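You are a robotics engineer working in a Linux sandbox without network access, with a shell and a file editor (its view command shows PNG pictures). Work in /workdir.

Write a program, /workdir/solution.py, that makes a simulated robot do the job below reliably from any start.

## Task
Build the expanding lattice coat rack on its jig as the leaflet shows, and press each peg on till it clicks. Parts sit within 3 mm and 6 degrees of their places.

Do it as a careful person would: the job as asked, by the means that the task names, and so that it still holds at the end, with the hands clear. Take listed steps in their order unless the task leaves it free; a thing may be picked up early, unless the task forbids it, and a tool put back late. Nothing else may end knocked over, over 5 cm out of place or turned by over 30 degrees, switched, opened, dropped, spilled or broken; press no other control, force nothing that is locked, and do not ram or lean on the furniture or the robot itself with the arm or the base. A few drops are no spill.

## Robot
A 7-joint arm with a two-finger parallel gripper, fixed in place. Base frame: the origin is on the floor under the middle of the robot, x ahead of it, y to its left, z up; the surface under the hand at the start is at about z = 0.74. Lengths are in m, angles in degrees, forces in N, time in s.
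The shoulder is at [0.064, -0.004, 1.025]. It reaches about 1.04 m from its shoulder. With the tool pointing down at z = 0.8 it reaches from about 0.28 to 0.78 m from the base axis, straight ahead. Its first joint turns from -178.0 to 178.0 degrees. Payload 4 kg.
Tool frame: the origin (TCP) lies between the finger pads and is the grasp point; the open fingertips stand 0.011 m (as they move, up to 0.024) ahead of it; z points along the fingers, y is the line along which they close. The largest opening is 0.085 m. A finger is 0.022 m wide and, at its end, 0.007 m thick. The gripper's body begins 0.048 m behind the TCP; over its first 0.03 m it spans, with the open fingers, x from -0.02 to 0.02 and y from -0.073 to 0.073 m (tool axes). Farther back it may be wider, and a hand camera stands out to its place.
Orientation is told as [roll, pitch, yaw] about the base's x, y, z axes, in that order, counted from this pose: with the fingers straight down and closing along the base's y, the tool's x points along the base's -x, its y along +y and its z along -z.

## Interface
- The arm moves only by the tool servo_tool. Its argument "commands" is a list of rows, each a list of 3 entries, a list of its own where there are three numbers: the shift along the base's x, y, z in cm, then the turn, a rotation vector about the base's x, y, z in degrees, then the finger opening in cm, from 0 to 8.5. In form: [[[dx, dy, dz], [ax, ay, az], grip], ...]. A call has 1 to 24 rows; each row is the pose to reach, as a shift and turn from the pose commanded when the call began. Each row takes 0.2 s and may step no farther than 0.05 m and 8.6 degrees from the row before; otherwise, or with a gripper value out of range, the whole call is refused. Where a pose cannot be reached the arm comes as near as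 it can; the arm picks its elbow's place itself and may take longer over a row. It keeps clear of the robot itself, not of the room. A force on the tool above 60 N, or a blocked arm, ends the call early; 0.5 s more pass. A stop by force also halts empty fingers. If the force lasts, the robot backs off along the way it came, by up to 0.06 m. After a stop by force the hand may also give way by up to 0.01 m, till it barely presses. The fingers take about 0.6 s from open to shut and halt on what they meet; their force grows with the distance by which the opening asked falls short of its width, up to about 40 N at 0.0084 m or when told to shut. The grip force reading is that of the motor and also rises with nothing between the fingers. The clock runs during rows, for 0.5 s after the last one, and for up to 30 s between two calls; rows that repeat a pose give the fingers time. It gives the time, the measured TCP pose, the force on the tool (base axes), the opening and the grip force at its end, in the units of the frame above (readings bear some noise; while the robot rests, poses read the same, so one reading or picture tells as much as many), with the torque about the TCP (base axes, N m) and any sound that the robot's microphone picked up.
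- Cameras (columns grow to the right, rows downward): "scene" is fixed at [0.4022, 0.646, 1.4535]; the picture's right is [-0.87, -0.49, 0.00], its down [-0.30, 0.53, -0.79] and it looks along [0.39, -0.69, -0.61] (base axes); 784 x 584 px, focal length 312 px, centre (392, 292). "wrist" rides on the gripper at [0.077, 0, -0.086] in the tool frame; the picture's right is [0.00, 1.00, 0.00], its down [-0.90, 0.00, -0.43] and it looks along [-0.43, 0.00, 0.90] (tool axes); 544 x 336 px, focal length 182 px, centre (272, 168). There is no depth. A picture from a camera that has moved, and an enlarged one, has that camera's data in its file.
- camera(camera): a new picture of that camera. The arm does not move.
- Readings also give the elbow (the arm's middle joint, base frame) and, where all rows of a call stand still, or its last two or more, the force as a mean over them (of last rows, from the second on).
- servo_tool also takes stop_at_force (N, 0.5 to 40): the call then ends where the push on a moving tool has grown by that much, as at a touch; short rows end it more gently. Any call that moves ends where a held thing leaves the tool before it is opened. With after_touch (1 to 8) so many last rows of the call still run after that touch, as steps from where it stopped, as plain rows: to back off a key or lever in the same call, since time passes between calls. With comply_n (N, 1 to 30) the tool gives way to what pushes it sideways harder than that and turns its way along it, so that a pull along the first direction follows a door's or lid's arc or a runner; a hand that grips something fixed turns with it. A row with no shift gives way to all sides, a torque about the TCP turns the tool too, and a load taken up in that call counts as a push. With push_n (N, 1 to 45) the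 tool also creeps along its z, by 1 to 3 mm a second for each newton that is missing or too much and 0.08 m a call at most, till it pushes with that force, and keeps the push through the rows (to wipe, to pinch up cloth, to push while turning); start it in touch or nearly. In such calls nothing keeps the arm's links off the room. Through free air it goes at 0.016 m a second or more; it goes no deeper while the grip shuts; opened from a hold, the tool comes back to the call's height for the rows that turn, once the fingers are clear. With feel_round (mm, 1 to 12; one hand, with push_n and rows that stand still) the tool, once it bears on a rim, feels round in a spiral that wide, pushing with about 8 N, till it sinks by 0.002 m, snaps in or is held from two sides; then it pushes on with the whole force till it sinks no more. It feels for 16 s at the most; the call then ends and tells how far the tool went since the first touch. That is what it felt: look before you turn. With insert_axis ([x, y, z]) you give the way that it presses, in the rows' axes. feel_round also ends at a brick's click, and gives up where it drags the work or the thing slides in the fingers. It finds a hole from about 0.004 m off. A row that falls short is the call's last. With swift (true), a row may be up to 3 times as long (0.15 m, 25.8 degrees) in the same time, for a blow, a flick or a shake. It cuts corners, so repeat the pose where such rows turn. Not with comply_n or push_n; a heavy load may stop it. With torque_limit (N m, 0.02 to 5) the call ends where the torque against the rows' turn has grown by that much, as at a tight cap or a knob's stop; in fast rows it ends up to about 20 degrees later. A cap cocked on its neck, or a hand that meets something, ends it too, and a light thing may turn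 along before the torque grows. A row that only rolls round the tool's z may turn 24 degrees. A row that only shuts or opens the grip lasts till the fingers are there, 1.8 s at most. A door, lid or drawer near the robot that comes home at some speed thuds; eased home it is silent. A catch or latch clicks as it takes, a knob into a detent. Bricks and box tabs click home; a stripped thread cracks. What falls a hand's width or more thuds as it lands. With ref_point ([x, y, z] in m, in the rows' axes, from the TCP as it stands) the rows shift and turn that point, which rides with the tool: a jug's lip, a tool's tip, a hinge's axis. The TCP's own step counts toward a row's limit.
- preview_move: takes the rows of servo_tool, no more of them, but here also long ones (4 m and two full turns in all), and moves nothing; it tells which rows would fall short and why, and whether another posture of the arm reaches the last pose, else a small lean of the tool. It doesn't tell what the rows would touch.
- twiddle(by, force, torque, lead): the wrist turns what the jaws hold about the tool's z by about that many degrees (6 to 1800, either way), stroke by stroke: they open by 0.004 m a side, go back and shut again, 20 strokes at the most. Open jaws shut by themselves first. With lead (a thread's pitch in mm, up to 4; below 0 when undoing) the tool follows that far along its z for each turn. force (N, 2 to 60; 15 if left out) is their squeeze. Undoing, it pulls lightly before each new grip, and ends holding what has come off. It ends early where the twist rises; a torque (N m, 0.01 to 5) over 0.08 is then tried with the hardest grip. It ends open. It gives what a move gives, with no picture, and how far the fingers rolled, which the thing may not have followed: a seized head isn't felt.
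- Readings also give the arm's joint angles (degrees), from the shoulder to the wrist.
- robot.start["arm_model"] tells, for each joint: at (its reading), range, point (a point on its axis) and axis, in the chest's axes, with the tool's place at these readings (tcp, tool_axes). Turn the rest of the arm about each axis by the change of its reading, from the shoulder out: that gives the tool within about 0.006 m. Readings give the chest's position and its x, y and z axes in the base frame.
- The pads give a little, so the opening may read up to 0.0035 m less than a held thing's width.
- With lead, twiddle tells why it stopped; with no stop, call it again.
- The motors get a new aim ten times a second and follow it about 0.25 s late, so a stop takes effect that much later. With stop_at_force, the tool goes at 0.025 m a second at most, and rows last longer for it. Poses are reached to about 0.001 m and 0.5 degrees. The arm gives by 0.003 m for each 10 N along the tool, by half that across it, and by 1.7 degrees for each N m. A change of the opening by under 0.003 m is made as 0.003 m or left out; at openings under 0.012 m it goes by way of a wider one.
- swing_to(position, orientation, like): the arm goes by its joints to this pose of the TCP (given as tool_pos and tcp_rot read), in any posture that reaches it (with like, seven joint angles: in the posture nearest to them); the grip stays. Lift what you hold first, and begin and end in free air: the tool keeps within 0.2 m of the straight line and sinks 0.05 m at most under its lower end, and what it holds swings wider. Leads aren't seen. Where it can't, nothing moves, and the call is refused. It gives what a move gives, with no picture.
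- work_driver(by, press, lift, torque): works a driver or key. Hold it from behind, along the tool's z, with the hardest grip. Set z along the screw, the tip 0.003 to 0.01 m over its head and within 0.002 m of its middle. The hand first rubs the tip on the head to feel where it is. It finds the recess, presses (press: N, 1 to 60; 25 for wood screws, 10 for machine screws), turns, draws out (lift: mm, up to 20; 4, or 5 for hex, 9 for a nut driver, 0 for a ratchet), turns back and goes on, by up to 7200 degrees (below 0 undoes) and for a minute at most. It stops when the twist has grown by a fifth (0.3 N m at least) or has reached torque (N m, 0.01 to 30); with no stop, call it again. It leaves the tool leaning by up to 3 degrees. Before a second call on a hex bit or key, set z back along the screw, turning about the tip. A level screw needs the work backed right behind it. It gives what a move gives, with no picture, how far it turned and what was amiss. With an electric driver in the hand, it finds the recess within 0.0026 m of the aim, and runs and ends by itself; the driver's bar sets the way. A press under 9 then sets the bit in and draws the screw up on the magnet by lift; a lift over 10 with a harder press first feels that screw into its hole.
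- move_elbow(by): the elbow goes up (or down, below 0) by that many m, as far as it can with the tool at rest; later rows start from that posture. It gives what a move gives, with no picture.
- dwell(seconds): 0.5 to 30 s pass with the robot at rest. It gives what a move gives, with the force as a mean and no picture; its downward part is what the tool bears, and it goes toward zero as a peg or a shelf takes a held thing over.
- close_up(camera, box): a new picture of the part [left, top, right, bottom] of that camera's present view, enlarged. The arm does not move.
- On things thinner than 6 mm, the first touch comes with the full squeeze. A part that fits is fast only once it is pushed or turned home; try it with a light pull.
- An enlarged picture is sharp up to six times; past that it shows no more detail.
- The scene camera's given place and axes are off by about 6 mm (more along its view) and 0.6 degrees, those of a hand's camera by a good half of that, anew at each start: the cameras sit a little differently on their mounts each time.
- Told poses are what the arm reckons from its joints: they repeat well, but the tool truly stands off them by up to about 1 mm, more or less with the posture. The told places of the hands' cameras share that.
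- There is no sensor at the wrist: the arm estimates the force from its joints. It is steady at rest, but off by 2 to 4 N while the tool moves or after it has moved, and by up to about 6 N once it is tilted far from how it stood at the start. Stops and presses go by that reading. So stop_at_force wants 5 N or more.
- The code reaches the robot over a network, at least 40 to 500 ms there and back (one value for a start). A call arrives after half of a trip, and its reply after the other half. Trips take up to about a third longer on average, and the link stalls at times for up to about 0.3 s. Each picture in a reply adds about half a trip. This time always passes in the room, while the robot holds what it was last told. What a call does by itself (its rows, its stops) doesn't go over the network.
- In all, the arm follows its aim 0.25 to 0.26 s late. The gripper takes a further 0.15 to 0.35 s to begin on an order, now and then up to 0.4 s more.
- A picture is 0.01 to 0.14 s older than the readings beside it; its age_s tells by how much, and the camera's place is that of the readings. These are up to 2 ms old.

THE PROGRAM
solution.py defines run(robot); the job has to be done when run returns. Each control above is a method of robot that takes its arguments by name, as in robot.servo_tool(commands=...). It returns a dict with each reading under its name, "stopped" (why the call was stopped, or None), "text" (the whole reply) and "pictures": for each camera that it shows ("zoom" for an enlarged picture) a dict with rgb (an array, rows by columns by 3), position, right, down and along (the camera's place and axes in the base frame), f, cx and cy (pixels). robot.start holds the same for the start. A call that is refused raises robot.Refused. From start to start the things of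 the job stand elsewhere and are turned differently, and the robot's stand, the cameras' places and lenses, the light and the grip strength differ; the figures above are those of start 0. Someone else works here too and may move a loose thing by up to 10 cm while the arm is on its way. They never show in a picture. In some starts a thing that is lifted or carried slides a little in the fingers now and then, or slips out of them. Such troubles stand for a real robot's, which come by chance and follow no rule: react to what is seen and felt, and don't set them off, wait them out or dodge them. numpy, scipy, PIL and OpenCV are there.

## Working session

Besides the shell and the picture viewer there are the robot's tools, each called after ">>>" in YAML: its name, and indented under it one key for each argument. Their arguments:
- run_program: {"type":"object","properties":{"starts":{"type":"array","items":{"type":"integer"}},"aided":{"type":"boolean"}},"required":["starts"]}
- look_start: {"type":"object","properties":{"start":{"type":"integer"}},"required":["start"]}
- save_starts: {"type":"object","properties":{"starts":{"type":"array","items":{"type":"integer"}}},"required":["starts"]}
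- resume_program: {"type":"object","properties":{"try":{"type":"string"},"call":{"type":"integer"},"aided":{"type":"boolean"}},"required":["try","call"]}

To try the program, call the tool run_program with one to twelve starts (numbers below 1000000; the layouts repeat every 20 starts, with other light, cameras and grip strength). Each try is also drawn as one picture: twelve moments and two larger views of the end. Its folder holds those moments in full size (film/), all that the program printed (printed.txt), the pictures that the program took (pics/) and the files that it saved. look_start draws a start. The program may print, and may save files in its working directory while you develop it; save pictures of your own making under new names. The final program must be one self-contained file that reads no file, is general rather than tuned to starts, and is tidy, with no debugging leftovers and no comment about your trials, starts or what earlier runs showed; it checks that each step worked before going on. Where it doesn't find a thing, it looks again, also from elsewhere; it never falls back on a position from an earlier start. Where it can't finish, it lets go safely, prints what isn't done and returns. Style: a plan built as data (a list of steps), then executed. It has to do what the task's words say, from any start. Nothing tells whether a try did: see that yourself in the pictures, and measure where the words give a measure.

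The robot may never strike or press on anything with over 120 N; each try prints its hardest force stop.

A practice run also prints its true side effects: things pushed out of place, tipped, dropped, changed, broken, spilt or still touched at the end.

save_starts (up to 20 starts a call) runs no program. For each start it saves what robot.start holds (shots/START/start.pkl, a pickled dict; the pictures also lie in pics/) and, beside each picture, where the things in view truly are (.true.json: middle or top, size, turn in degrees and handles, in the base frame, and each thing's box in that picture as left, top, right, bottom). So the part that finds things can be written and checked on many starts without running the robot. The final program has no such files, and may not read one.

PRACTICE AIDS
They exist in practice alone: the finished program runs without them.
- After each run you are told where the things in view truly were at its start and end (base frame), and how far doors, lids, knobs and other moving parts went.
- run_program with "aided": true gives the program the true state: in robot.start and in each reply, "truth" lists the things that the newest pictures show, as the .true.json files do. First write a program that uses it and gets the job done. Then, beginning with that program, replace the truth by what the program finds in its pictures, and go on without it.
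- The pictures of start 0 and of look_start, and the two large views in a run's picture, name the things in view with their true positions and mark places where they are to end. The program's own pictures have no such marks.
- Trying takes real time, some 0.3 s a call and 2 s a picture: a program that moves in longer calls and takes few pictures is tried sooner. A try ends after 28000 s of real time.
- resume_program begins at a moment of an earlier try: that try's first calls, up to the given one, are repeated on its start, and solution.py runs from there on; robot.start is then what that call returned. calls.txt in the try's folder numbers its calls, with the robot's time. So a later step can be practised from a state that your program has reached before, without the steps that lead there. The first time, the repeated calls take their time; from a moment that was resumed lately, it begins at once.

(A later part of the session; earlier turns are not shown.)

View /tmp/sc0.png

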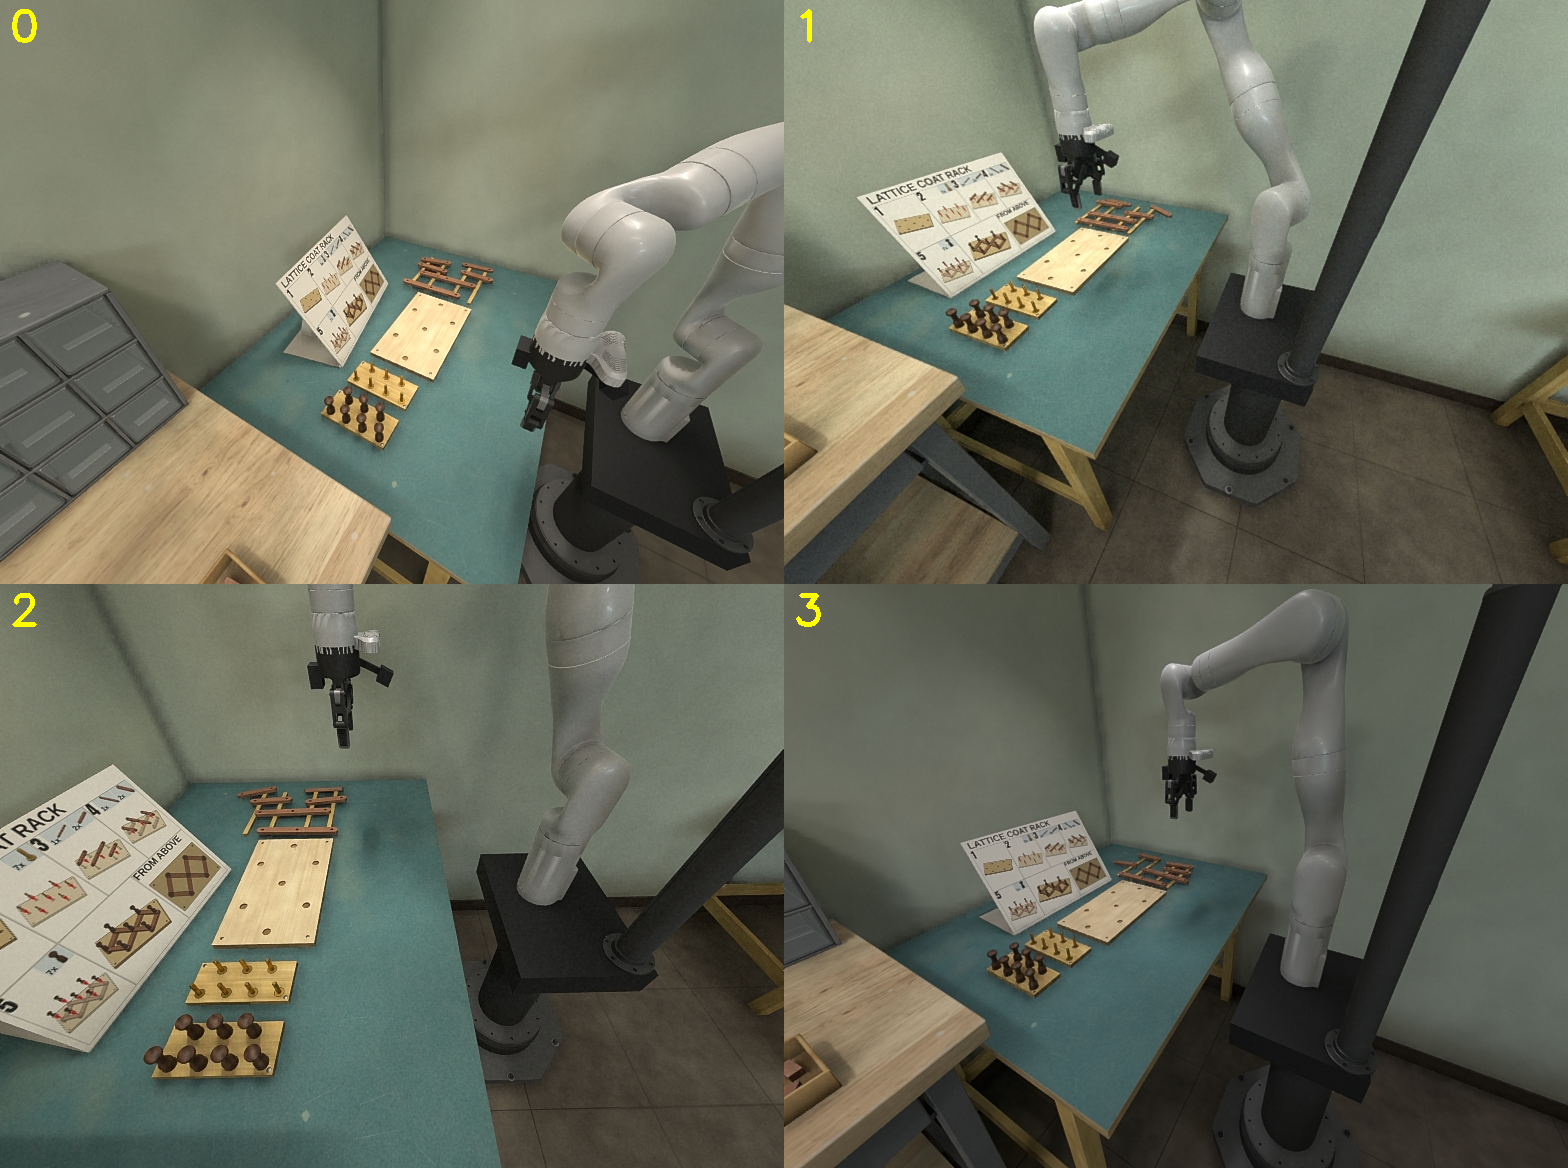

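View /tmp/sc1.png

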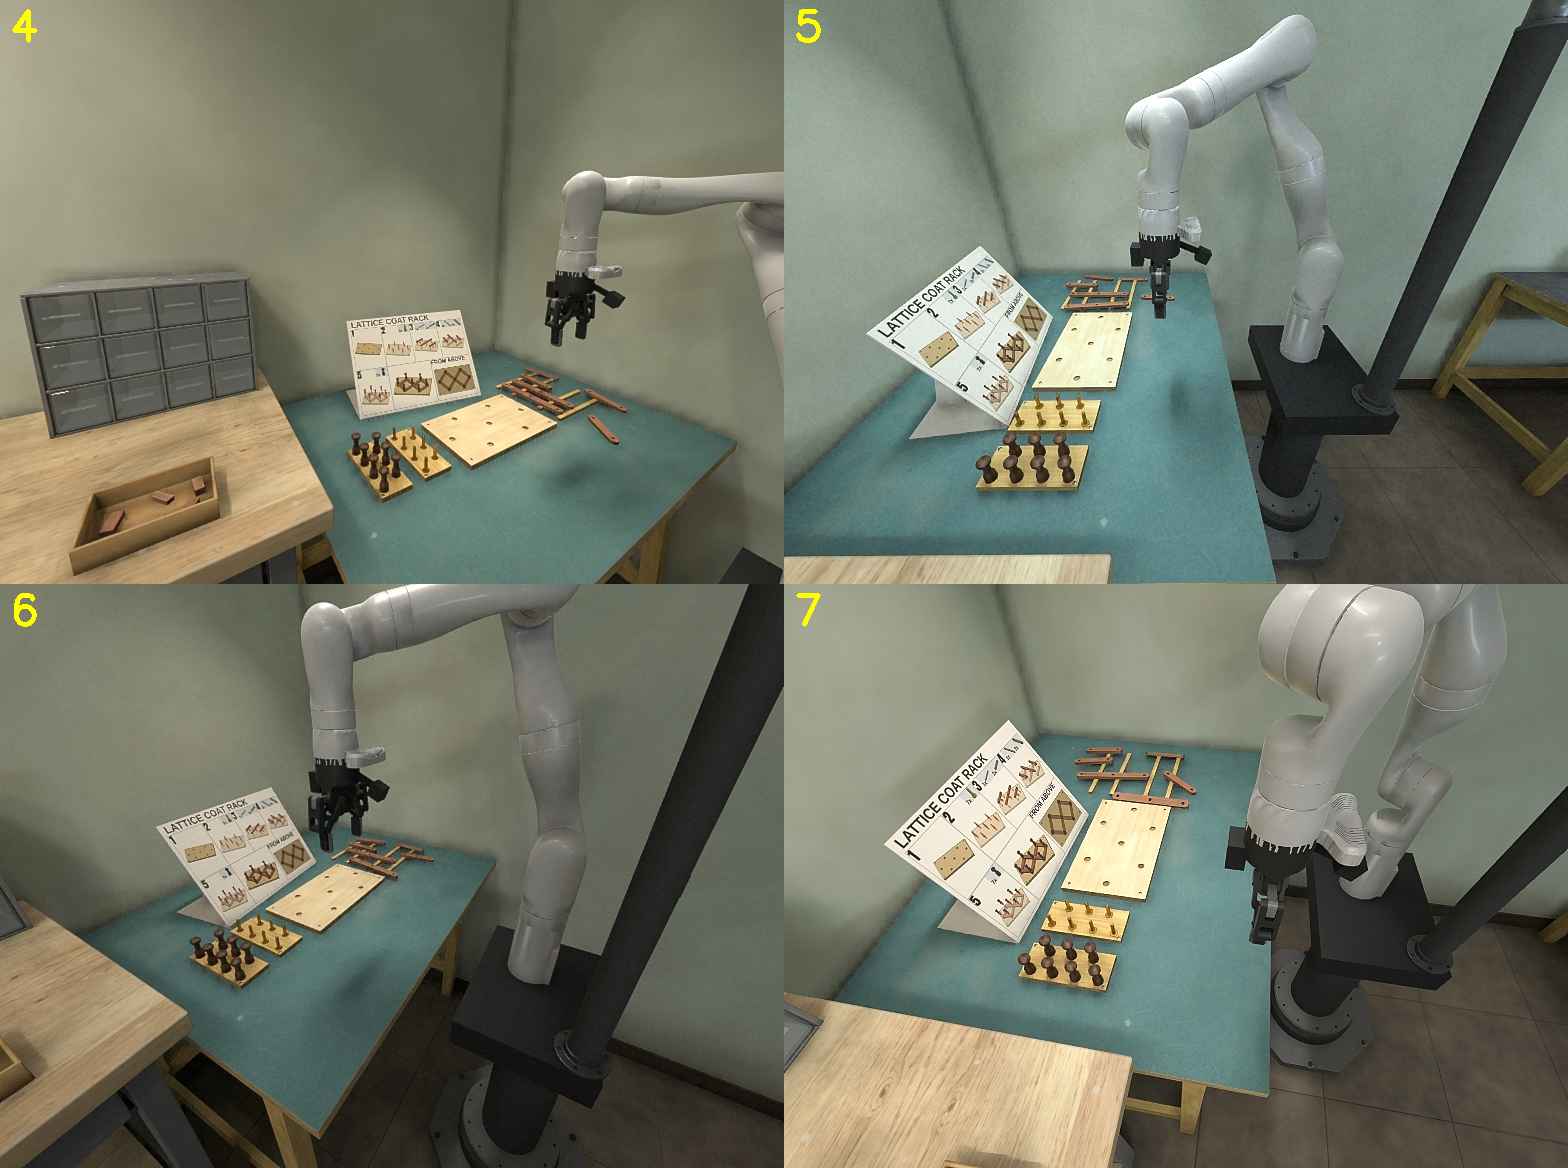

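View /tmp/sc4.png

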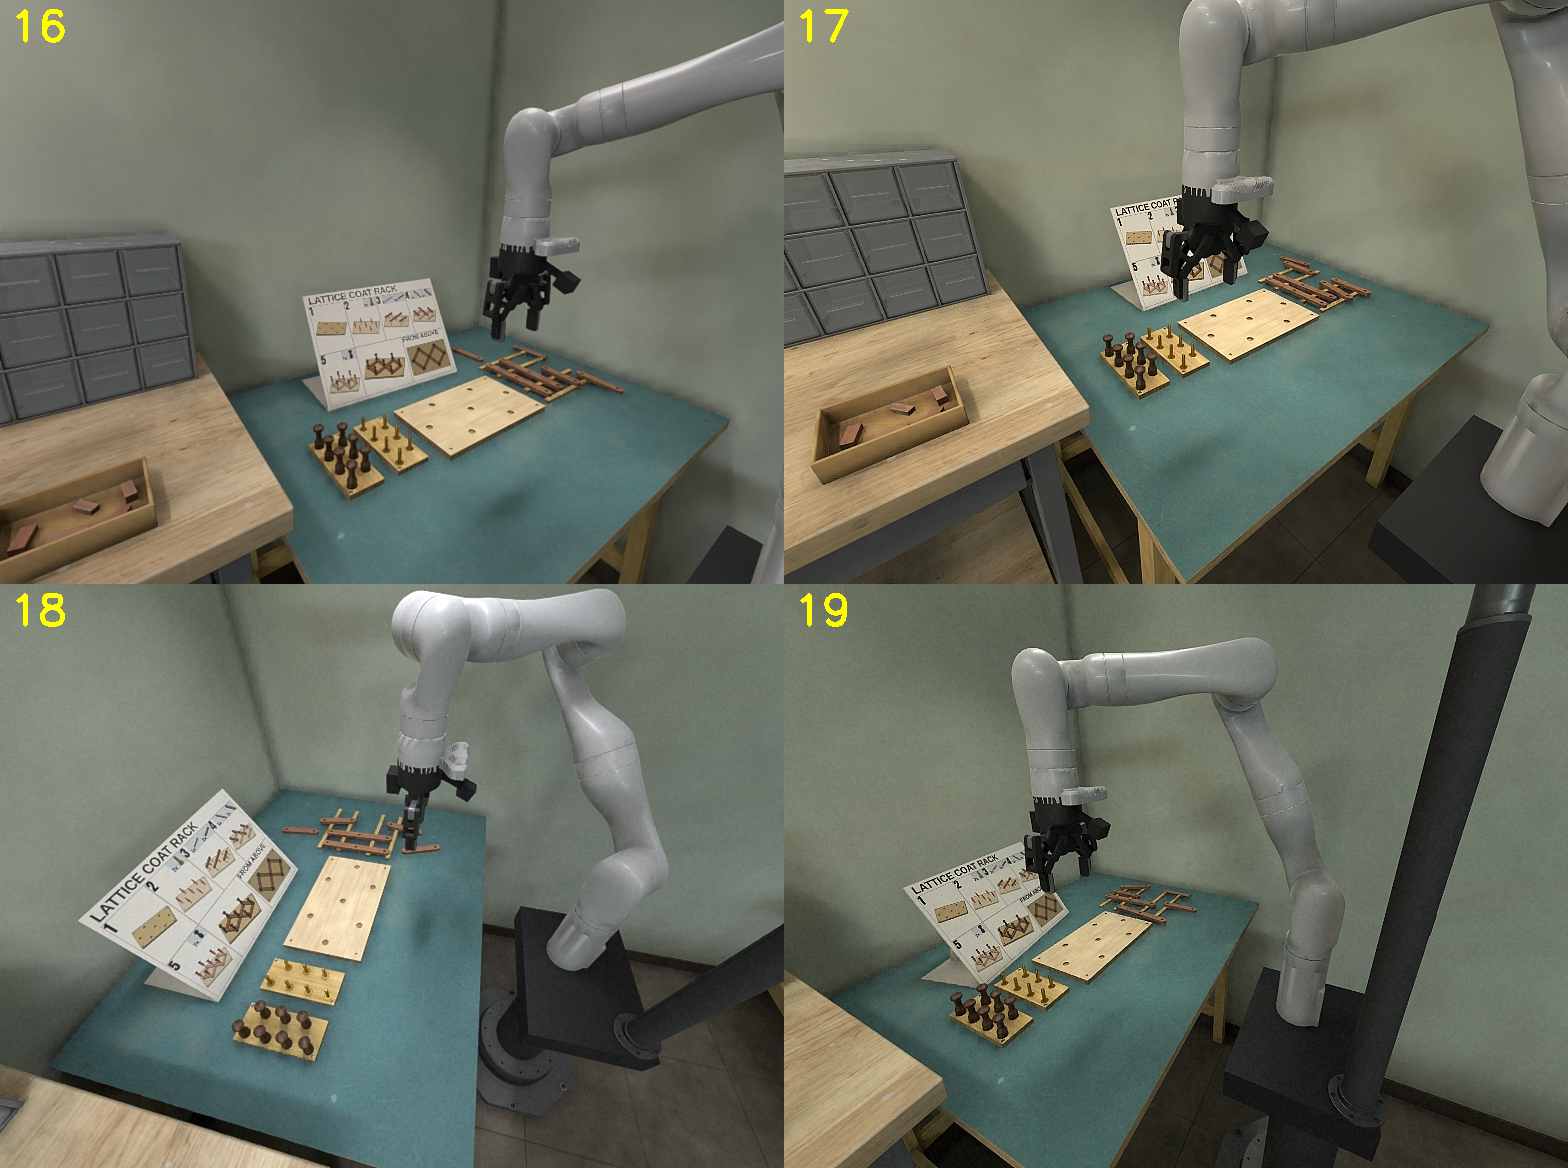

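```bash
cd /workdir && cat > solution.py <<'EOF'
import numpy as np
def proj(p,P):
    d=np.array(P)-np.array(p['position'])
    z=d@np.array(p['along'])
    return np.stack([p['cx']+p['f']*(d@np.array(p['right']))/z,p['cy']+p['f']*(d@np.array(p['down']))/z],-1)
def run(robot):
    p=robot.start['pictures']['scene']
    for pts in ([[0.80,0.2,0.74],[0.80,-0.2,0.74],[0.95,0.2,0.98],[0.95,-0.2,0.98]],
                [[0.44,-0.2,0.74],[0.96,-0.2,0.74],[0.44,-0.5,0.74],[0.96,-0.5,0.74]],
                [[0.55,-0.19,0.74],[0.78,-0.19,0.74],[0.55,0.16,0.74],[0.78,0.16,0.74]],
                [[0.55,0.16,0.74],[0.78,0.16,0.8],[0.55,0.38,0.74],[0.78,0.38,0.8]]):
        uv=proj(p,pts)
        box=[*np.maximum(uv.min(0),0),*np.minimum(uv.max(0),[784,584])]
        r=robot.close_up(camera='scene',box=[float(b) for b in box])
        print(r['text'], r['pictures']['zoom']['rgb'].shape)
EOF
```

```text
(no output)
```

>>> run_program:
  starts: [1,2,4,7,9,10,16,17]

```text
start 1: the program ran to its end; ended at 1 s after 4 calls; force stops 0; side effects: none; picture: runs/003_start1/film.png
truly, at the start (base frame, m): pivot pin middle [0.596, 0.237, 0.766], turned -90.0 degrees; pivot pin middle [0.642, 0.237, 0.766], turned -90.0 degrees; pivot pin middle [0.688, 0.237, 0.766], turned -90.0 degrees; pivot pin middle [0.734, 0.236, 0.766], turned -92.0 degrees; pivot pin middle [0.619, 0.193, 0.766], turned -90.0 degrees; pivot pin middle [0.665, 0.193, 0.766], turned -90.0 degrees; pivot pin middle [0.711, 0.193, 0.766], turned -90.0 degrees; short slat middle [0.744, -0.459, 0.745], turned -4.0 degrees; long slat middle [0.685, -0.306, 0.755], turned 0.0 degrees; short slat middle [0.536, -0.448, 0.745], turned -26.0 degrees; short slat middle [0.762, -0.416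, 0.755], turned -1.0 degrees; long slat middle [0.688, -0.241, 0.755], turned 0.0 degrees; short slat middle [0.597, -0.366, 0.755], turned 4.0 degrees; coat peg middle [0.596, 0.347, 0.775], turned 0.0 degrees; coat peg middle [0.642, 0.347, 0.775], turned 0.0 degrees; coat peg middle [0.688, 0.347, 0.775], turned 0.0 degrees
truly, at the end (base frame, m): pivot pin middle [0.596, 0.237, 0.766], turned -90.0 degrees; pivot pin middle [0.642, 0.237, 0.766], turned -90.0 degrees; pivot pin middle [0.688, 0.237, 0.766], turned -90.0 degrees; pivot pin middle [0.734, 0.236, 0.766], turned -92.0 degrees; pivot pin middle [0.619, 0.193, 0.766], turned -90.0 degrees; pivot pin middle [0.665, 0.193, 0.766], turned -90.0 degrees; pivot pin middle [0.711, 0.193, 0.766], turned -90.0 degrees; short slat middle [0.744, -0.459, 0.745], turned -4.0 degrees; long slat middle [0.685, -0.306, 0.755], turned 0.0 degrees; short slat middle [0.536, -0.448, 0.745], turned -26.0 degrees; short slat middle [0.762, -0.416, 0.755], turned -1.0 degrees; long slat middle [0.688, -0.241, 0.755], turned 0.0 degrees; short slat middle [0.597, -0.366, 0.755], turned 4.0 degrees; coat peg middle [0.596, 0.347, 0.775], turned 0.0 degrees; coat peg middle [0.642, 0.347, 0.775], turned 0.0 degrees; coat peg middle [0.688, 0.347, 0.775], turned 0.0 degrees
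4.49 times; it has an f, cx and cy of its own (584, 784, 3)
5.34 times; it has an f, cx and cy of its own (584, 784, 3)
6.36 times; it has an f, cx and cy of its own (584, 784, 3)
5.39 times; it has an f, cx and cy of its own (584, 784, 3)

start 2: the program ran to its end; ended at 1 s after 4 calls; force stops 0; side effects: none; picture: runs/003_start2/film.png
truly, at the start (base frame, m): pivot pin middle [0.596, 0.237, 0.766], turned -90.0 degrees; pivot pin middle [0.642, 0.237, 0.766], turned -90.0 degrees; pivot pin middle [0.688, 0.237, 0.766], turned -90.0 degrees; pivot pin middle [0.734, 0.237, 0.766], turned -90.0 degrees; pivot pin middle [0.619, 0.193, 0.766], turned -90.0 degrees; pivot pin middle [0.665, 0.193, 0.766], turned -90.0 degrees; pivot pin middle [0.711, 0.193, 0.766], turned -90.0 degrees; short slat middle [0.826, -0.443, 0.753], turned 8.0 degrees; long slat middle [0.684, -0.319, 0.755], turned 2.0 degrees; short slat middle [0.611, -0.456, 0.75], turned 4.0 degrees; short slat middle [0.765, -0.385, 0.755], turned 6.0 degrees; long slat middle [0.653, -0.226, 0.755], turned -1.0 degrees; short slat middle [0.594, -0.381, 0.755], turned 10.0 degrees; coat peg middle [0.596, 0.347, 0.775], turned 0.0 degrees; coat peg middle [0.642, 0.347, 0.775], turned 0.0 degrees; coat peg middle [0.688, 0.347, 0.775], turned 0.0 degrees
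truly, at the end (base frame, m): pivot pin middle [0.596, 0.237, 0.766], turned -90.0 degrees; pivot pin middle [0.642, 0.237, 0.766], turned -90.0 degrees; pivot pin middle [0.688, 0.237, 0.766], turned -90.0 degrees; pivot pin middle [0.734, 0.237, 0.766], turned -90.0 degrees; pivot pin middle [0.619, 0.193, 0.766], turned -90.0 degrees; pivot pin middle [0.665, 0.193, 0.766], turned -90.0 degrees; pivot pin middle [0.711, 0.193, 0.766], turned -90.0 degrees; short slat middle [0.826, -0.443, 0.753], turned 8.0 degrees; long slat middle [0.684, -0.319, 0.755], turned 2.0 degrees; short slat middle [0.611, -0.456, 0.75], turned 4.0 degrees; short slat middle [0.765, -0.385, 0.755], turned 6.0 degrees; long slat middle [0.653, -0.226, 0.755], turned -1.0 degrees; short slat middle [0.594, -0.381, 0.755], turned 10.0 degrees; coat peg middle [0.596, 0.347, 0.775], turned 0.0 degrees; coat peg middle [0.642, 0.347, 0.775], turned 0.0 degrees; coat peg middle [0.688, 0.347, 0.775], turned 0.0 degrees
2.68 times; it has an f, cx and cy of its own (584, 784, 3)
4.11 times; it has an f, cx and cy of its own (584, 784, 3)
5.13 times; it has an f, cx and cy of its own (584, 784, 3)
3.80 times; it has an f, cx and cy of its own (584, 784, 3)

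start 4: the program ran to its end; ended at 2 s after 4 calls; force stops 0; side effects: none; picture: runs/003_start4/film.png
truly, at the start (base frame, m): pivot pin middle [0.596, 0.237, 0.766], turned -90.0 degrees; pivot pin middle [0.642, 0.237, 0.766], turned -90.0 degrees; pivot pin middle [0.688, 0.237, 0.766], turned -90.0 degrees; pivot pin middle [0.734, 0.237, 0.766], turned -90.0 degrees; pivot pin middle [0.619, 0.193, 0.766], turned -90.0 degrees; pivot pin middle [0.665, 0.193, 0.766], turned -90.0 degrees; pivot pin middle [0.711, 0.193, 0.766], turned -90.0 degrees; short slat middle [0.785, -0.451, 0.753], turned 16.0 degrees; long slat middle [0.685, -0.306, 0.755], turned 0.0 degrees; short slat middle [0.549, -0.438, 0.753], turned 0.0 degrees; short slat middle [0.747, -0.365, 0.755], turned -3.0 degrees; long slat middle [0.685, -0.25, 0.755], turned 0.0 degrees; short slat middle [0.476, -0.283, 0.745], turned -34.0 degrees; coat peg middle [0.596, 0.347, 0.775], turned 0.0 degrees; coat peg middle [0.642, 0.347, 0.775], turned 0.0 degrees; coat peg middle [0.688, 0.347, 0.775], turned 0.0 degrees
truly, at the end (base frame, m): pivot pin middle [0.596, 0.237, 0.766], turned -90.0 degrees; pivot pin middle [0.642, 0.237, 0.766], turned -90.0 degrees; pivot pin middle [0.688, 0.237, 0.766], turned -90.0 degrees; pivot pin middle [0.734, 0.237, 0.766], turned -90.0 degrees; pivot pin middle [0.619, 0.193, 0.766], turned -90.0 degrees; pivot pin middle [0.665, 0.193, 0.766], turned -90.0 degrees; pivot pin middle [0.711, 0.193, 0.766], turned -90.0 degrees; short slat middle [0.785, -0.451, 0.753], turned 16.0 degrees; long slat middle [0.685, -0.306, 0.755], turned 0.0 degrees; short slat middle [0.549, -0.438, 0.753], turned 0.0 degrees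; short slat middle [0.747, -0.365, 0.755], turned -3.0 degrees; long slat middle [0.685, -0.25, 0.755], turned 0.0 degrees; short slat middle [0.476, -0.283, 0.745], turned -34.0 degrees; coat peg middle [0.596, 0.347, 0.775], turned 0.0 degrees; coat peg middle [0.642, 0.347, 0.775], turned 0.0 degrees; coat peg middle [0.688, 0.347, 0.775], turned 0.0 degrees
5.28 times; it has an f, cx and cy of its own (584, 784, 3)
4.10 times; it has an f, cx and cy of its own (584, 784, 3)
5.32 times; it has an f, cx and cy of its own (584, 784, 3)
5.28 times; it has an f, cx and cy of its own (584, 784, 3)

start 7: the program ran to its end; ended at 1 s after 4 calls; force stops 0; side effects: none; picture: runs/003_start7/film.png
truly, at the start (base frame, m): pivot pin middle [0.596, 0.237, 0.766], turned -90.0 degrees; pivot pin middle [0.642, 0.237, 0.766], turned -90.0 degrees; pivot pin middle [0.688, 0.237, 0.766], turned -90.0 degrees; pivot pin middle [0.734, 0.237, 0.766], turned -90.0 degrees; pivot pin middle [0.619, 0.193, 0.766], turned -90.0 degrees; pivot pin middle [0.666, 0.193, 0.766], turned -93.0 degrees; pivot pin middle [0.711, 0.193, 0.766], turned -90.0 degrees; short slat middle [0.82, -0.442, 0.753], turned -2.0 degrees; long slat middle [0.751, -0.306, 0.755], turned 8.0 degrees; short slat middle [0.617, -0.454, 0.75], turned 1.0 degrees; short slat middle [0.836, -0.378, 0.752], turned 5.0 degrees; long slat middle [0.615, -0.216, 0.75], turned -1.0 degrees; short slat middle [0.545, -0.309, 0.752], turned -33.0 degrees; coat peg middle [0.596, 0.347, 0.775], turned 0.0 degrees; coat peg middle [0.642, 0.347, 0.775], turned 0.0 degrees; coat peg middle [0.688, 0.347, 0.775], turned 0.0 degrees
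truly, at the end (base frame, m): pivot pin middle [0.596, 0.237, 0.766], turned -90.0 degrees; pivot pin middle [0.642, 0.237, 0.766], turned -90.0 degrees; pivot pin middle [0.688, 0.237, 0.766], turned -90.0 degrees; pivot pin middle [0.734, 0.237, 0.766], turned -90.0 degrees; pivot pin middle [0.619, 0.193, 0.766], turned -90.0 degrees; pivot pin middle [0.666, 0.193, 0.766], turned -93.0 degrees; pivot pin middle [0.711, 0.193, 0.766], turned -90.0 degrees; short slat middle [0.82, -0.442, 0.753], turned -2.0 degrees; long slat middle [0.751, -0.306, 0.755], turned 8.0 degrees; short slat middle [0.617, -0.454, 0.75], turned 1.0 degrees; short slat middle [0.836, -0.378, 0.752], turned 5.0 degrees; long slat middle [0.615, -0.216, 0.75], turned -1.0 degrees; short slat middle [0.545, -0.309, 0.752], turned -33.0 degrees; coat peg middle [0.596, 0.347, 0.775], turned 0.0 degrees; coat peg middle [0.642, 0.347, 0.775], turned 0.0 degrees; coat peg middle [0.688, 0.347, 0.775], turned 0.0 degrees
3.05 times; it has an f, cx and cy of its own (584, 784, 3)
4.30 times; it has an f, cx and cy of its own (584, 784, 3)
5.44 times; it has an f, cx and cy of its own (584, 784, 3)
4.75 times; it has an f, cx and cy of its own (584, 784, 3)

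start 9: the program ran to its end; ended at 2 s after 4 calls; force stops 0; side effects: none; picture: runs/003_start9/film.png
truly, at the start (base frame, m): pivot pin middle [0.596, 0.237, 0.766], turned -90.0 degrees; pivot pin middle [0.642, 0.237, 0.766], turned -90.0 degrees; pivot pin middle [0.688, 0.237, 0.766], turned -90.0 degrees; pivot pin middle [0.734, 0.237, 0.766], turned -90.0 degrees; pivot pin middle [0.619, 0.193, 0.766], turned -90.0 degrees; pivot pin middle [0.665, 0.193, 0.766], turned -90.0 degrees; pivot pin middle [0.711, 0.192, 0.766], turned -93.0 degrees; short slat middle [0.747, -0.451, 0.753], turned -13.0 degrees; long slat middle [0.687, -0.292, 0.755], turned -2.0 degrees; short slat middle [0.522, -0.438, 0.75], turned -20.0 degrees; short slat middle [0.825, -0.38, 0.753], turned 6.0 degrees; long slat middle [0.685, -0.25, 0.755], turned 0.0 degrees; short slat middle [0.591, -0.342, 0.755], turned 8.0 degrees; coat peg middle [0.596, 0.347, 0.775], turned 0.0 degrees; coat peg middle [0.642, 0.347, 0.775], turned 0.0 degrees; coat peg middle [0.688, 0.347, 0.775], turned 0.0 degrees
truly, at the end (base frame, m): pivot pin middle [0.596, 0.237, 0.766], turned -90.0 degrees; pivot pin middle [0.642, 0.237, 0.766], turned -90.0 degrees; pivot pin middle [0.688, 0.237, 0.766], turned -90.0 degrees; pivot pin middle [0.734, 0.237, 0.766], turned -90.0 degrees; pivot pin middle [0.619, 0.193, 0.766], turned -90.0 degrees; pivot pin middle [0.665, 0.193, 0.766], turned -90.0 degrees; pivot pin middle [0.711, 0.192, 0.766], turned -93.0 degrees; short slat middle [0.747, -0.451, 0.753], turned -13.0 degrees; long slat middle [0.687, -0.292, 0.755], turned -2.0 degrees; short slat middle [0.522, -0.438, 0.75], turned -20.0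 degrees; short slat middle [0.825, -0.38, 0.753], turned 6.0 degrees; long slat middle [0.685, -0.25, 0.755], turned 0.0 degrees; short slat middle [0.591, -0.342, 0.755], turned 8.0 degrees; coat peg middle [0.596, 0.347, 0.775], turned 0.0 degrees; coat peg middle [0.642, 0.347, 0.775], turned 0.0 degrees; coat peg middle [0.688, 0.347, 0.775], turned 0.0 degrees
2.92 times; it has an f, cx and cy of its own (584, 784, 3)
3.49 times; it has an f, cx and cy of its own (584, 784, 3)
4.22 times; it has an f, cx and cy of its own (584, 784, 3)
3.21 times; it has an f, cx and cy of its own (584, 784, 3)

start 10: the program ran to its end; ended at 1 s after 4 calls; force stops 0; side effects: none; picture: runs/003_start10/film.png
truly, at the start (base frame, m): pivot pin middle [0.596, 0.237, 0.766], turned -113.0 degrees; pivot pin middle [0.642, 0.237, 0.766], turned -90.0 degrees; pivot pin middle [0.688, 0.237, 0.766], turned -90.0 degrees; pivot pin middle [0.735, 0.238, 0.766], turned -90.0 degrees; pivot pin middle [0.619, 0.193, 0.766], turned -90.0 degrees; pivot pin middle [0.665, 0.193, 0.766], turned -90.0 degrees; pivot pin middle [0.711, 0.193, 0.766], turned -90.0 degrees; short slat middle [0.786, -0.433, 0.755], turned 24.0 degrees; long slat middle [0.685, -0.306, 0.755], turned 0.0 degrees; short slat middle [0.631, -0.464, 0.745], turned 20.0 degrees; short slat middle [0.825, -0.367, 0.753], turned -4.0 degrees; long slat middle [0.651, -0.244, 0.755], turned 4.0 degrees; short slat middle [0.584, -0.36, 0.755], turned 6.0 degrees; coat peg middle [0.596, 0.347, 0.775], turned 0.0 degrees; coat peg middle [0.642, 0.347, 0.775], turned 0.0 degrees; coat peg middle [0.688, 0.347, 0.775], turned 0.0 degrees
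truly, at the end (base frame, m): pivot pin middle [0.596, 0.237, 0.766], turned -113.0 degrees; pivot pin middle [0.642, 0.237, 0.766], turned -90.0 degrees; pivot pin middle [0.688, 0.237, 0.766], turned -90.0 degrees; pivot pin middle [0.735, 0.238, 0.766], turned -90.0 degrees; pivot pin middle [0.619, 0.193, 0.766], turned -90.0 degrees; pivot pin middle [0.665, 0.193, 0.766], turned -90.0 degrees; pivot pin middle [0.711, 0.193, 0.766], turned -90.0 degrees; short slat middle [0.786, -0.433, 0.755], turned 24.0 degrees; long slat middle [0.685, -0.306, 0.755], turned 0.0 degrees; short slat middle [0.631, -0.464, 0.745], turned 20.0 degrees; short slat middle [0.825, -0.367, 0.753], turned -4.0 degrees; long slat middle [0.651, -0.244, 0.755], turned 4.0 degrees; short slat middle [0.584, -0.36, 0.755], turned 6.0 degrees; coat peg middle [0.596, 0.347, 0.775], turned 0.0 degrees; coat peg middle [0.642, 0.347, 0.775], turned 0.0 degrees; coat peg middle [0.688, 0.347, 0.775], turned 0.0 degrees
4.76 times; it has an f, cx and cy of its own (584, 784, 3)
3.70 times; it has an f, cx and cy of its own (584, 784, 3)
4.93 times; it has an f, cx and cy of its own (584, 784, 3)
4.96 times; it has an f, cx and cy of its own (584, 784, 3)

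start 16: the program ran to its end; ended at 1 s after 4 calls; force stops 0; side effects: none; picture: runs/003_start16/film.png
truly, at the start (base frame, m): pivot pin middle [0.596, 0.237, 0.766], turned -90.0 degrees; pivot pin middle [0.642, 0.237, 0.766], turned -90.0 degrees; pivot pin middle [0.688, 0.237, 0.766], turned -90.0 degrees; pivot pin middle [0.734, 0.237, 0.766], turned -90.0 degrees; pivot pin middle [0.619, 0.193, 0.766], turned -90.0 degrees; pivot pin middle [0.665, 0.193, 0.766], turned -90.0 degrees; pivot pin middle [0.711, 0.193, 0.766], turned -90.0 degrees; short slat middle [0.788, -0.455, 0.75], turned 4.0 degrees; long slat middle [0.686, -0.309, 0.755], turned -2.0 degrees; short slat middle [0.539, -0.431, 0.752], turned 10.0 degrees; short slat middle [0.901, -0.273, 0.745], turned 5.0 degrees; long slat middle [0.685, -0.25, 0.755], turned 0.0 degrees; short slat middle [0.623, -0.371, 0.755], turned -3.0 degrees; coat peg middle [0.596, 0.347, 0.775], turned 0.0 degrees; coat peg middle [0.642, 0.347, 0.775], turned 0.0 degrees; coat peg middle [0.688, 0.347, 0.775], turned 0.0 degrees
truly, at the end (base frame, m): pivot pin middle [0.596, 0.237, 0.766], turned -90.0 degrees; pivot pin middle [0.642, 0.237, 0.766], turned -90.0 degrees; pivot pin middle [0.688, 0.237, 0.766], turned -90.0 degrees; pivot pin middle [0.734, 0.237, 0.766], turned -90.0 degrees; pivot pin middle [0.619, 0.193, 0.766], turned -90.0 degrees; pivot pin middle [0.665, 0.193, 0.766], turned -90.0 degrees; pivot pin middle [0.711, 0.193, 0.766], turned -90.0 degrees; short slat middle [0.788, -0.455, 0.75], turned 4.0 degrees; long slat middle [0.686, -0.309, 0.755], turned -2.0 degrees; short slat middle [0.539, -0.431, 0.752], turned 10.0 degrees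; short slat middle [0.901, -0.273, 0.745], turned 5.0 degrees; long slat middle [0.685, -0.25, 0.755], turned 0.0 degrees; short slat middle [0.623, -0.371, 0.755], turned -3.0 degrees; coat peg middle [0.596, 0.347, 0.775], turned 0.0 degrees; coat peg middle [0.642, 0.347, 0.775], turned 0.0 degrees; coat peg middle [0.688, 0.347, 0.775], turned 0.0 degrees
4.49 times; it has an f, cx and cy of its own (584, 784, 3)
3.74 times; it has an f, cx and cy of its own (584, 784, 3)
4.73 times; it has an f, cx and cy of its own (584, 784, 3)
4.68 times; it has an f, cx and cy of its own (584, 784, 3)

start 17: the program ran to its end; ended at 2 s after 4 calls; force stops 0; side effects: none; picture: runs/003_start17/film.png
truly, at the start (base frame, m): pivot pin middle [0.596, 0.237, 0.766], turned -90.0 degrees; pivot pin middle [0.642, 0.237, 0.766], turned -90.0 degrees; pivot pin middle [0.688, 0.237, 0.766], turned -90.0 degrees; pivot pin middle [0.733, 0.238, 0.766], turned -84.0 degrees; pivot pin middle [0.619, 0.193, 0.766], turned -78.0 degrees; pivot pin middle [0.665, 0.193, 0.766], turned -90.0 degrees; pivot pin middle [0.711, 0.193, 0.766], turned -90.0 degrees; short slat middle [0.833, -0.439, 0.752], turned -2.0 degrees; long slat middle [0.688, -0.296, 0.755], turned 3.0 degrees; short slat middle [0.599, -0.412, 0.755], turned 2.0 degrees; short slat middle [0.782, -0.399, 0.755], turned 0.0 degrees; long slat middle [0.68, -0.246, 0.755], turned 0.0 degrees; short slat middle [0.611, -0.354, 0.755], turned -13.0 degrees; coat peg middle [0.596, 0.347, 0.775], turned 0.0 degrees; coat peg middle [0.642, 0.347, 0.775], turned 0.0 degrees; coat peg middle [0.688, 0.347, 0.775], turned 0.0 degrees
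truly, at the end (base frame, m): pivot pin middle [0.596, 0.237, 0.766], turned -90.0 degrees; pivot pin middle [0.642, 0.237, 0.766], turned -90.0 degrees; pivot pin middle [0.688, 0.237, 0.766], turned -90.0 degrees; pivot pin middle [0.733, 0.238, 0.766], turned -84.0 degrees; pivot pin middle [0.619, 0.193, 0.766], turned -78.0 degrees; pivot pin middle [0.665, 0.193, 0.766], turned -90.0 degrees; pivot pin middle [0.711, 0.193, 0.766], turned -90.0 degrees; short slat middle [0.833, -0.439, 0.752], turned -2.0 degrees; long slat middle [0.688, -0.296, 0.755], turned 3.0 degrees; short slat middle [0.599, -0.412, 0.755], turned 2.0 degrees; short slat middle [0.782, -0.399, 0.755], turned 0.0 degrees; long slat middle [0.68, -0.246, 0.755], turned 0.0 degrees; short slat middle [0.611, -0.354, 0.755], turned -13.0 degrees; coat peg middle [0.596, 0.347, 0.775], turned 0.0 degrees; coat peg middle [0.642, 0.347, 0.775], turned 0.0 degrees; coat peg middle [0.688, 0.347, 0.775], turned 0.0 degrees
4.72 times; it has an f, cx and cy of its own (584, 784, 3)
4.06 times; it has an f, cx and cy of its own (584, 784, 3)
5.13 times; it has an f, cx and cy of its own (584, 784, 3)
5.47 times; it has an f, cx and cy of its own (584, 784, 3)
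```

```bash
ls /workdir/runs
```

```text
002_start0
003_start1
003_start10
003_start16
003_start17
003_start2
003_start4
003_start7
003_start9
```

```bash
cd /workdir && cat > /tmp/m.py <<'EOF'
import cv2, numpy as np
def grid(files,cols,out,size=None):
    ims=[cv2.imread(f) for f in files]
    if size: ims=[cv2.resize(i,size,interpolation=cv2.INTER_AREA) for i in ims]
    while len(ims)%cols: ims.append(ims[0]*0)
    cv2.imwrite(out,np.vstack([np.hstack(ims[i:i+cols]) for i in range(0,len(ims),cols)]))
grid([f'runs/003_start{s}/pics/001_zoom.png' for s in (1,4,10,16)],2,'/tmp/a.png')
grid([f'runs/003_start{s}/pics/002_zoom.png' for s in (2,7,9,16)],2,'/tmp/b.png')
EOF
python3 /tmp/m.py
```

```text
(no output)
```

View /tmp/a.png

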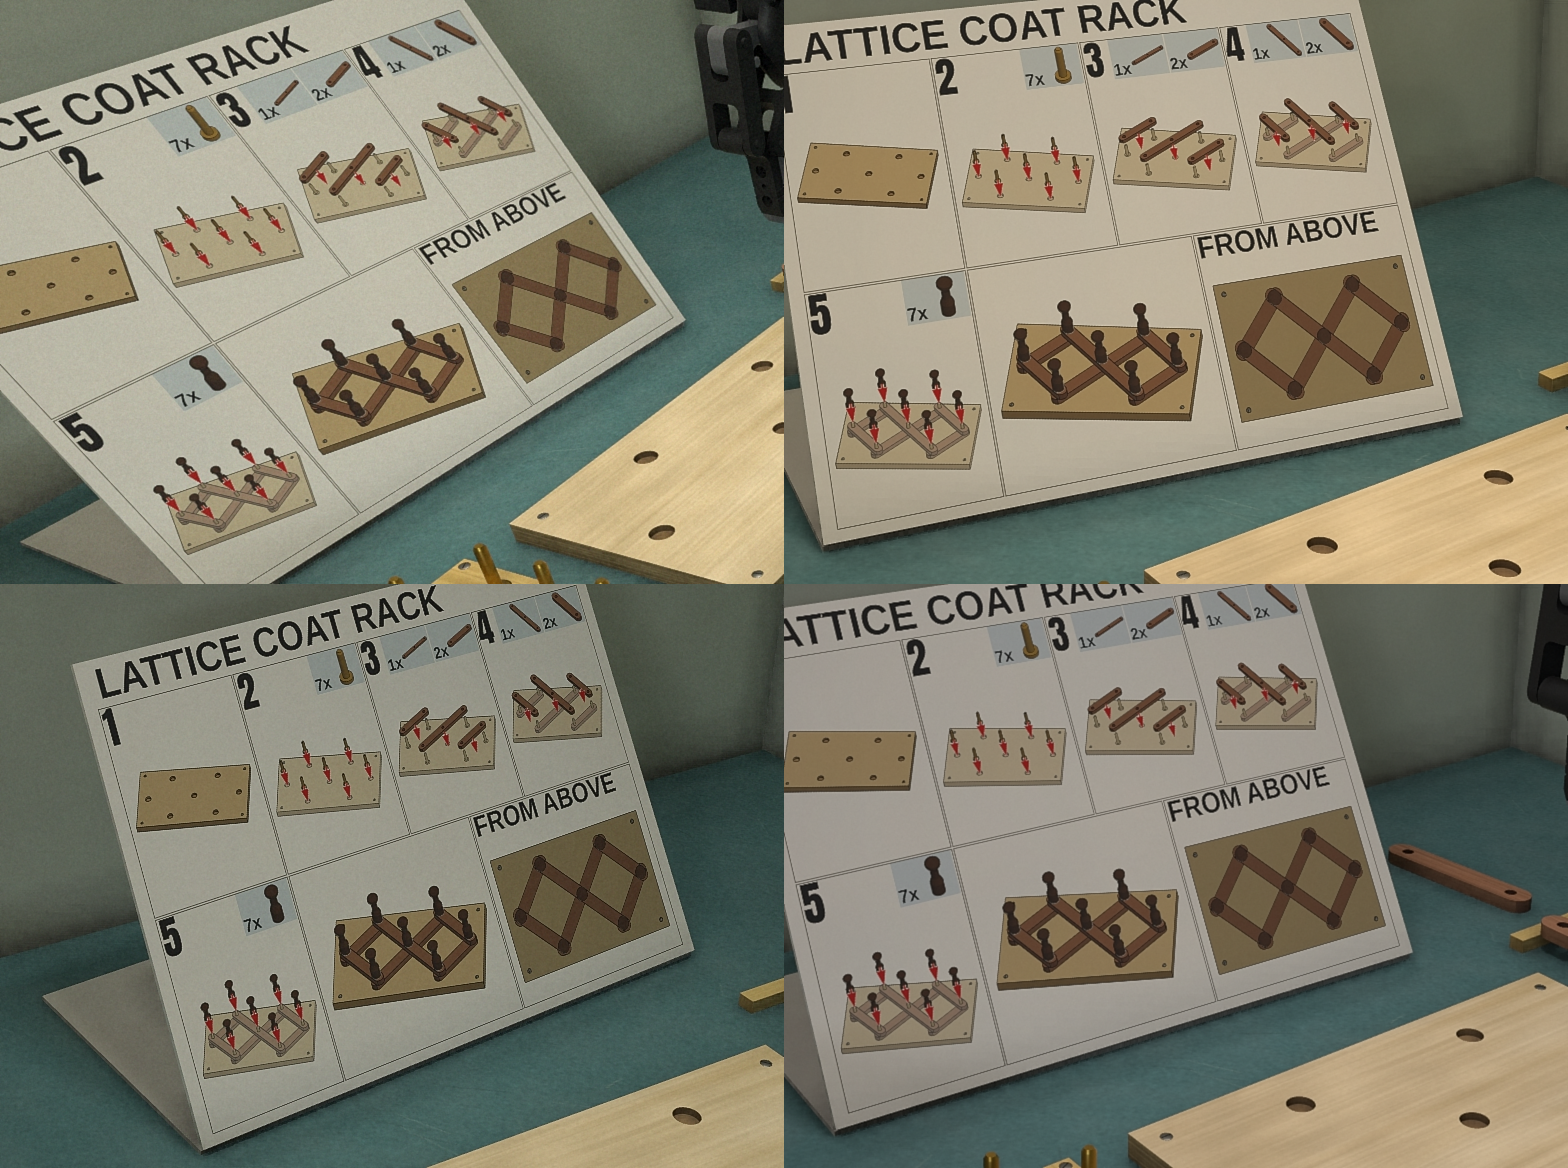

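View /tmp/b.png

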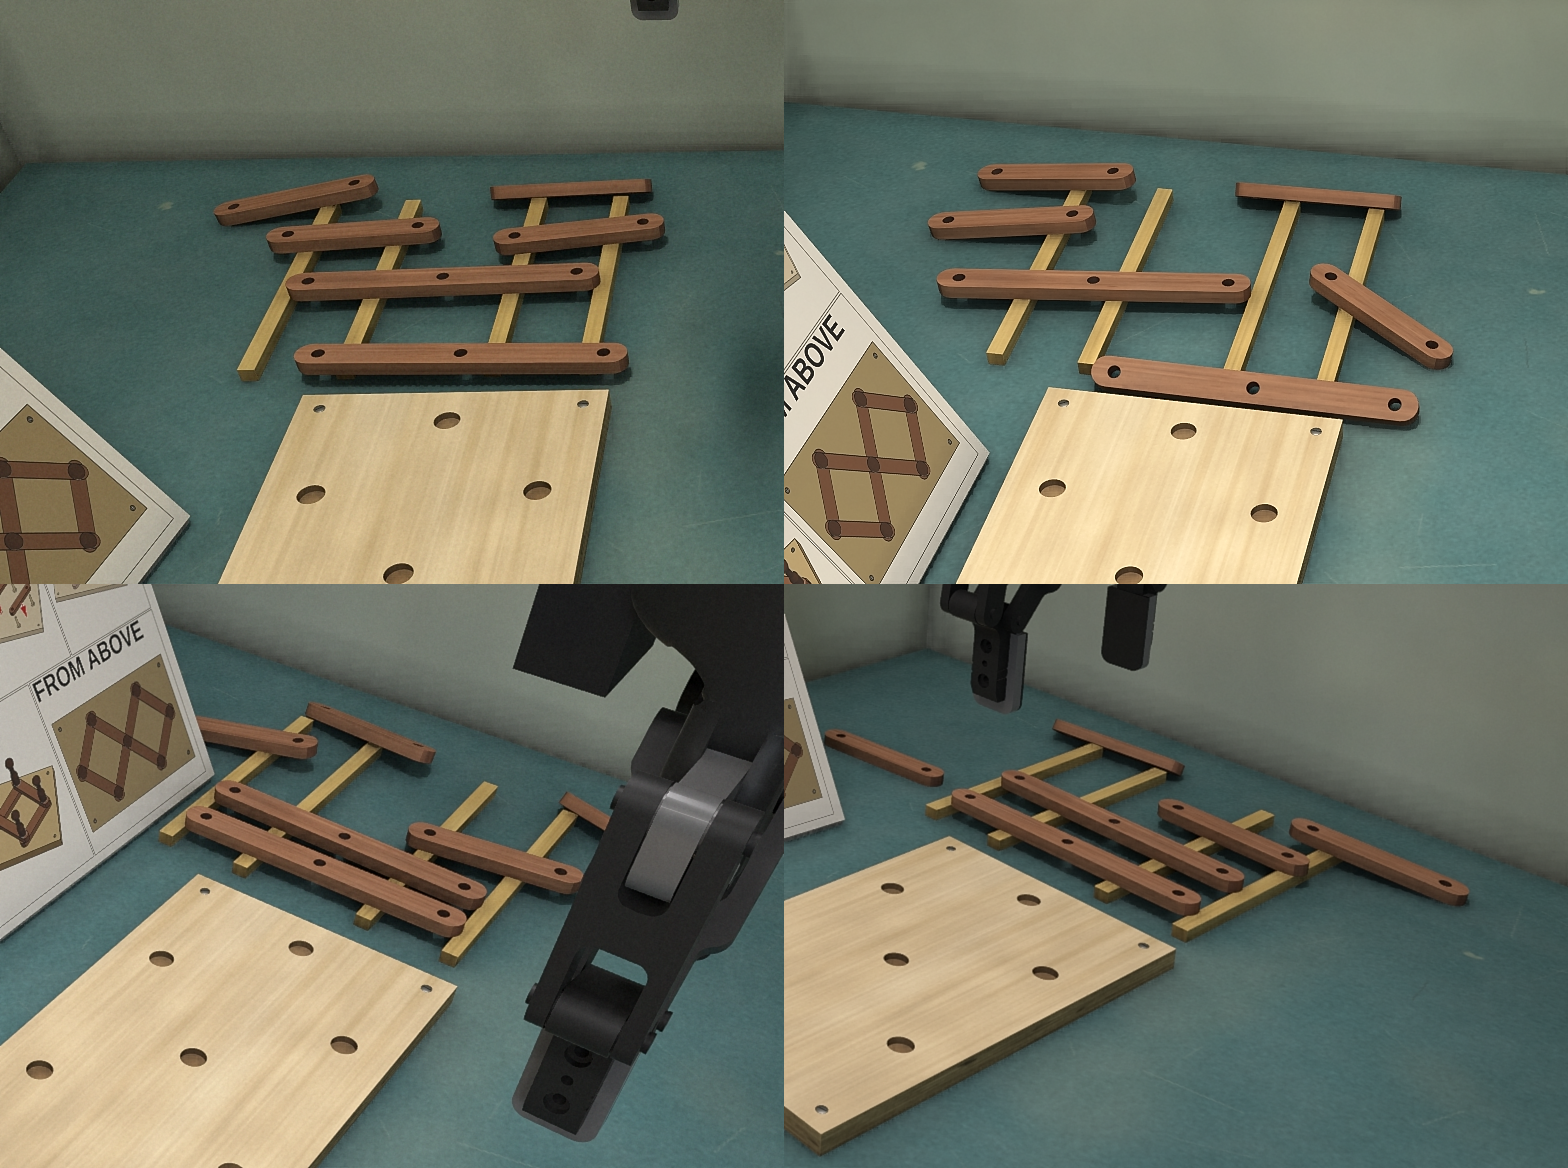

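```bash
cd /workdir && cat > solution.py <<'EOF'
import numpy as np, time
from scipy.spatial.transform import Rotation as Rot
def run(robot):
    st={'p':np.array(robot.start['tool_pos']),'R':Rot.from_euler('xyz',robot.start['tcp_rot'],degrees=True),'g':8.5}
    def move(p,rpy,g=None,**kw):
        R=Rot.from_euler('xyz',rpy,degrees=True)
        if g is not None: st['g']=g
        d=np.array(p)-st['p']; rv=(R*st['R'].inv()).as_rotvec(degrees=True)
        n=int(max(np.linalg.norm(d)/0.04,np.linalg.norm(rv)/8,1))+1
        rows=[[list(d*100*(i+1)/n),list(rv*(i+1)/n),st['g']] for i in range(n)]
        t=time.time()
        r=robot.servo_tool(commands=rows+[rows[-1]],**kw)
        st['p']=np.array(p);st['R']=R
        print('>>',p,rpy,round(time.time()-t,2),list(r['pictures']),r['text'].replace('\n',' | '))
        return r
    r=move([0.55,0,0.93],[0,0,0])
    print(r.keys())
    print({k:v for k,v in r.items() if k not in('pictures','text')})
    print({k:v for k,v in r['pictures']['wrist'].items() if k!='rgb'})
    r=robot.close_up(camera='wrist',box=[136,150,408,336]);print(r['text'],r.keys(),{k:v for k,v in r['pictures']['zoom'].items() if k!='rgb'},r['pictures']['zoom']['rgb'].shape)
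    move([0.65,0,0.90],[0,0,0])
    move([0.65,0,0.83],[0,0,0],2.2)
    r=robot.close_up(camera='wrist',box=[200,170,344,300])
    move([0.65,0,0.83],[0,0,0],0.7)
    r=robot.close_up(camera='wrist',box=[200,170,344,300])
    move([0.66,0.25,0.88],[0,0,0],8.5)
    move([0.66,-0.33,0.88],[0,0,-20],8.5)
    print(robot.preview_move(commands=[[[12,-8,-10],[0,0,0],8.5]])['text'])
EOF
```

```text
(no output)
```

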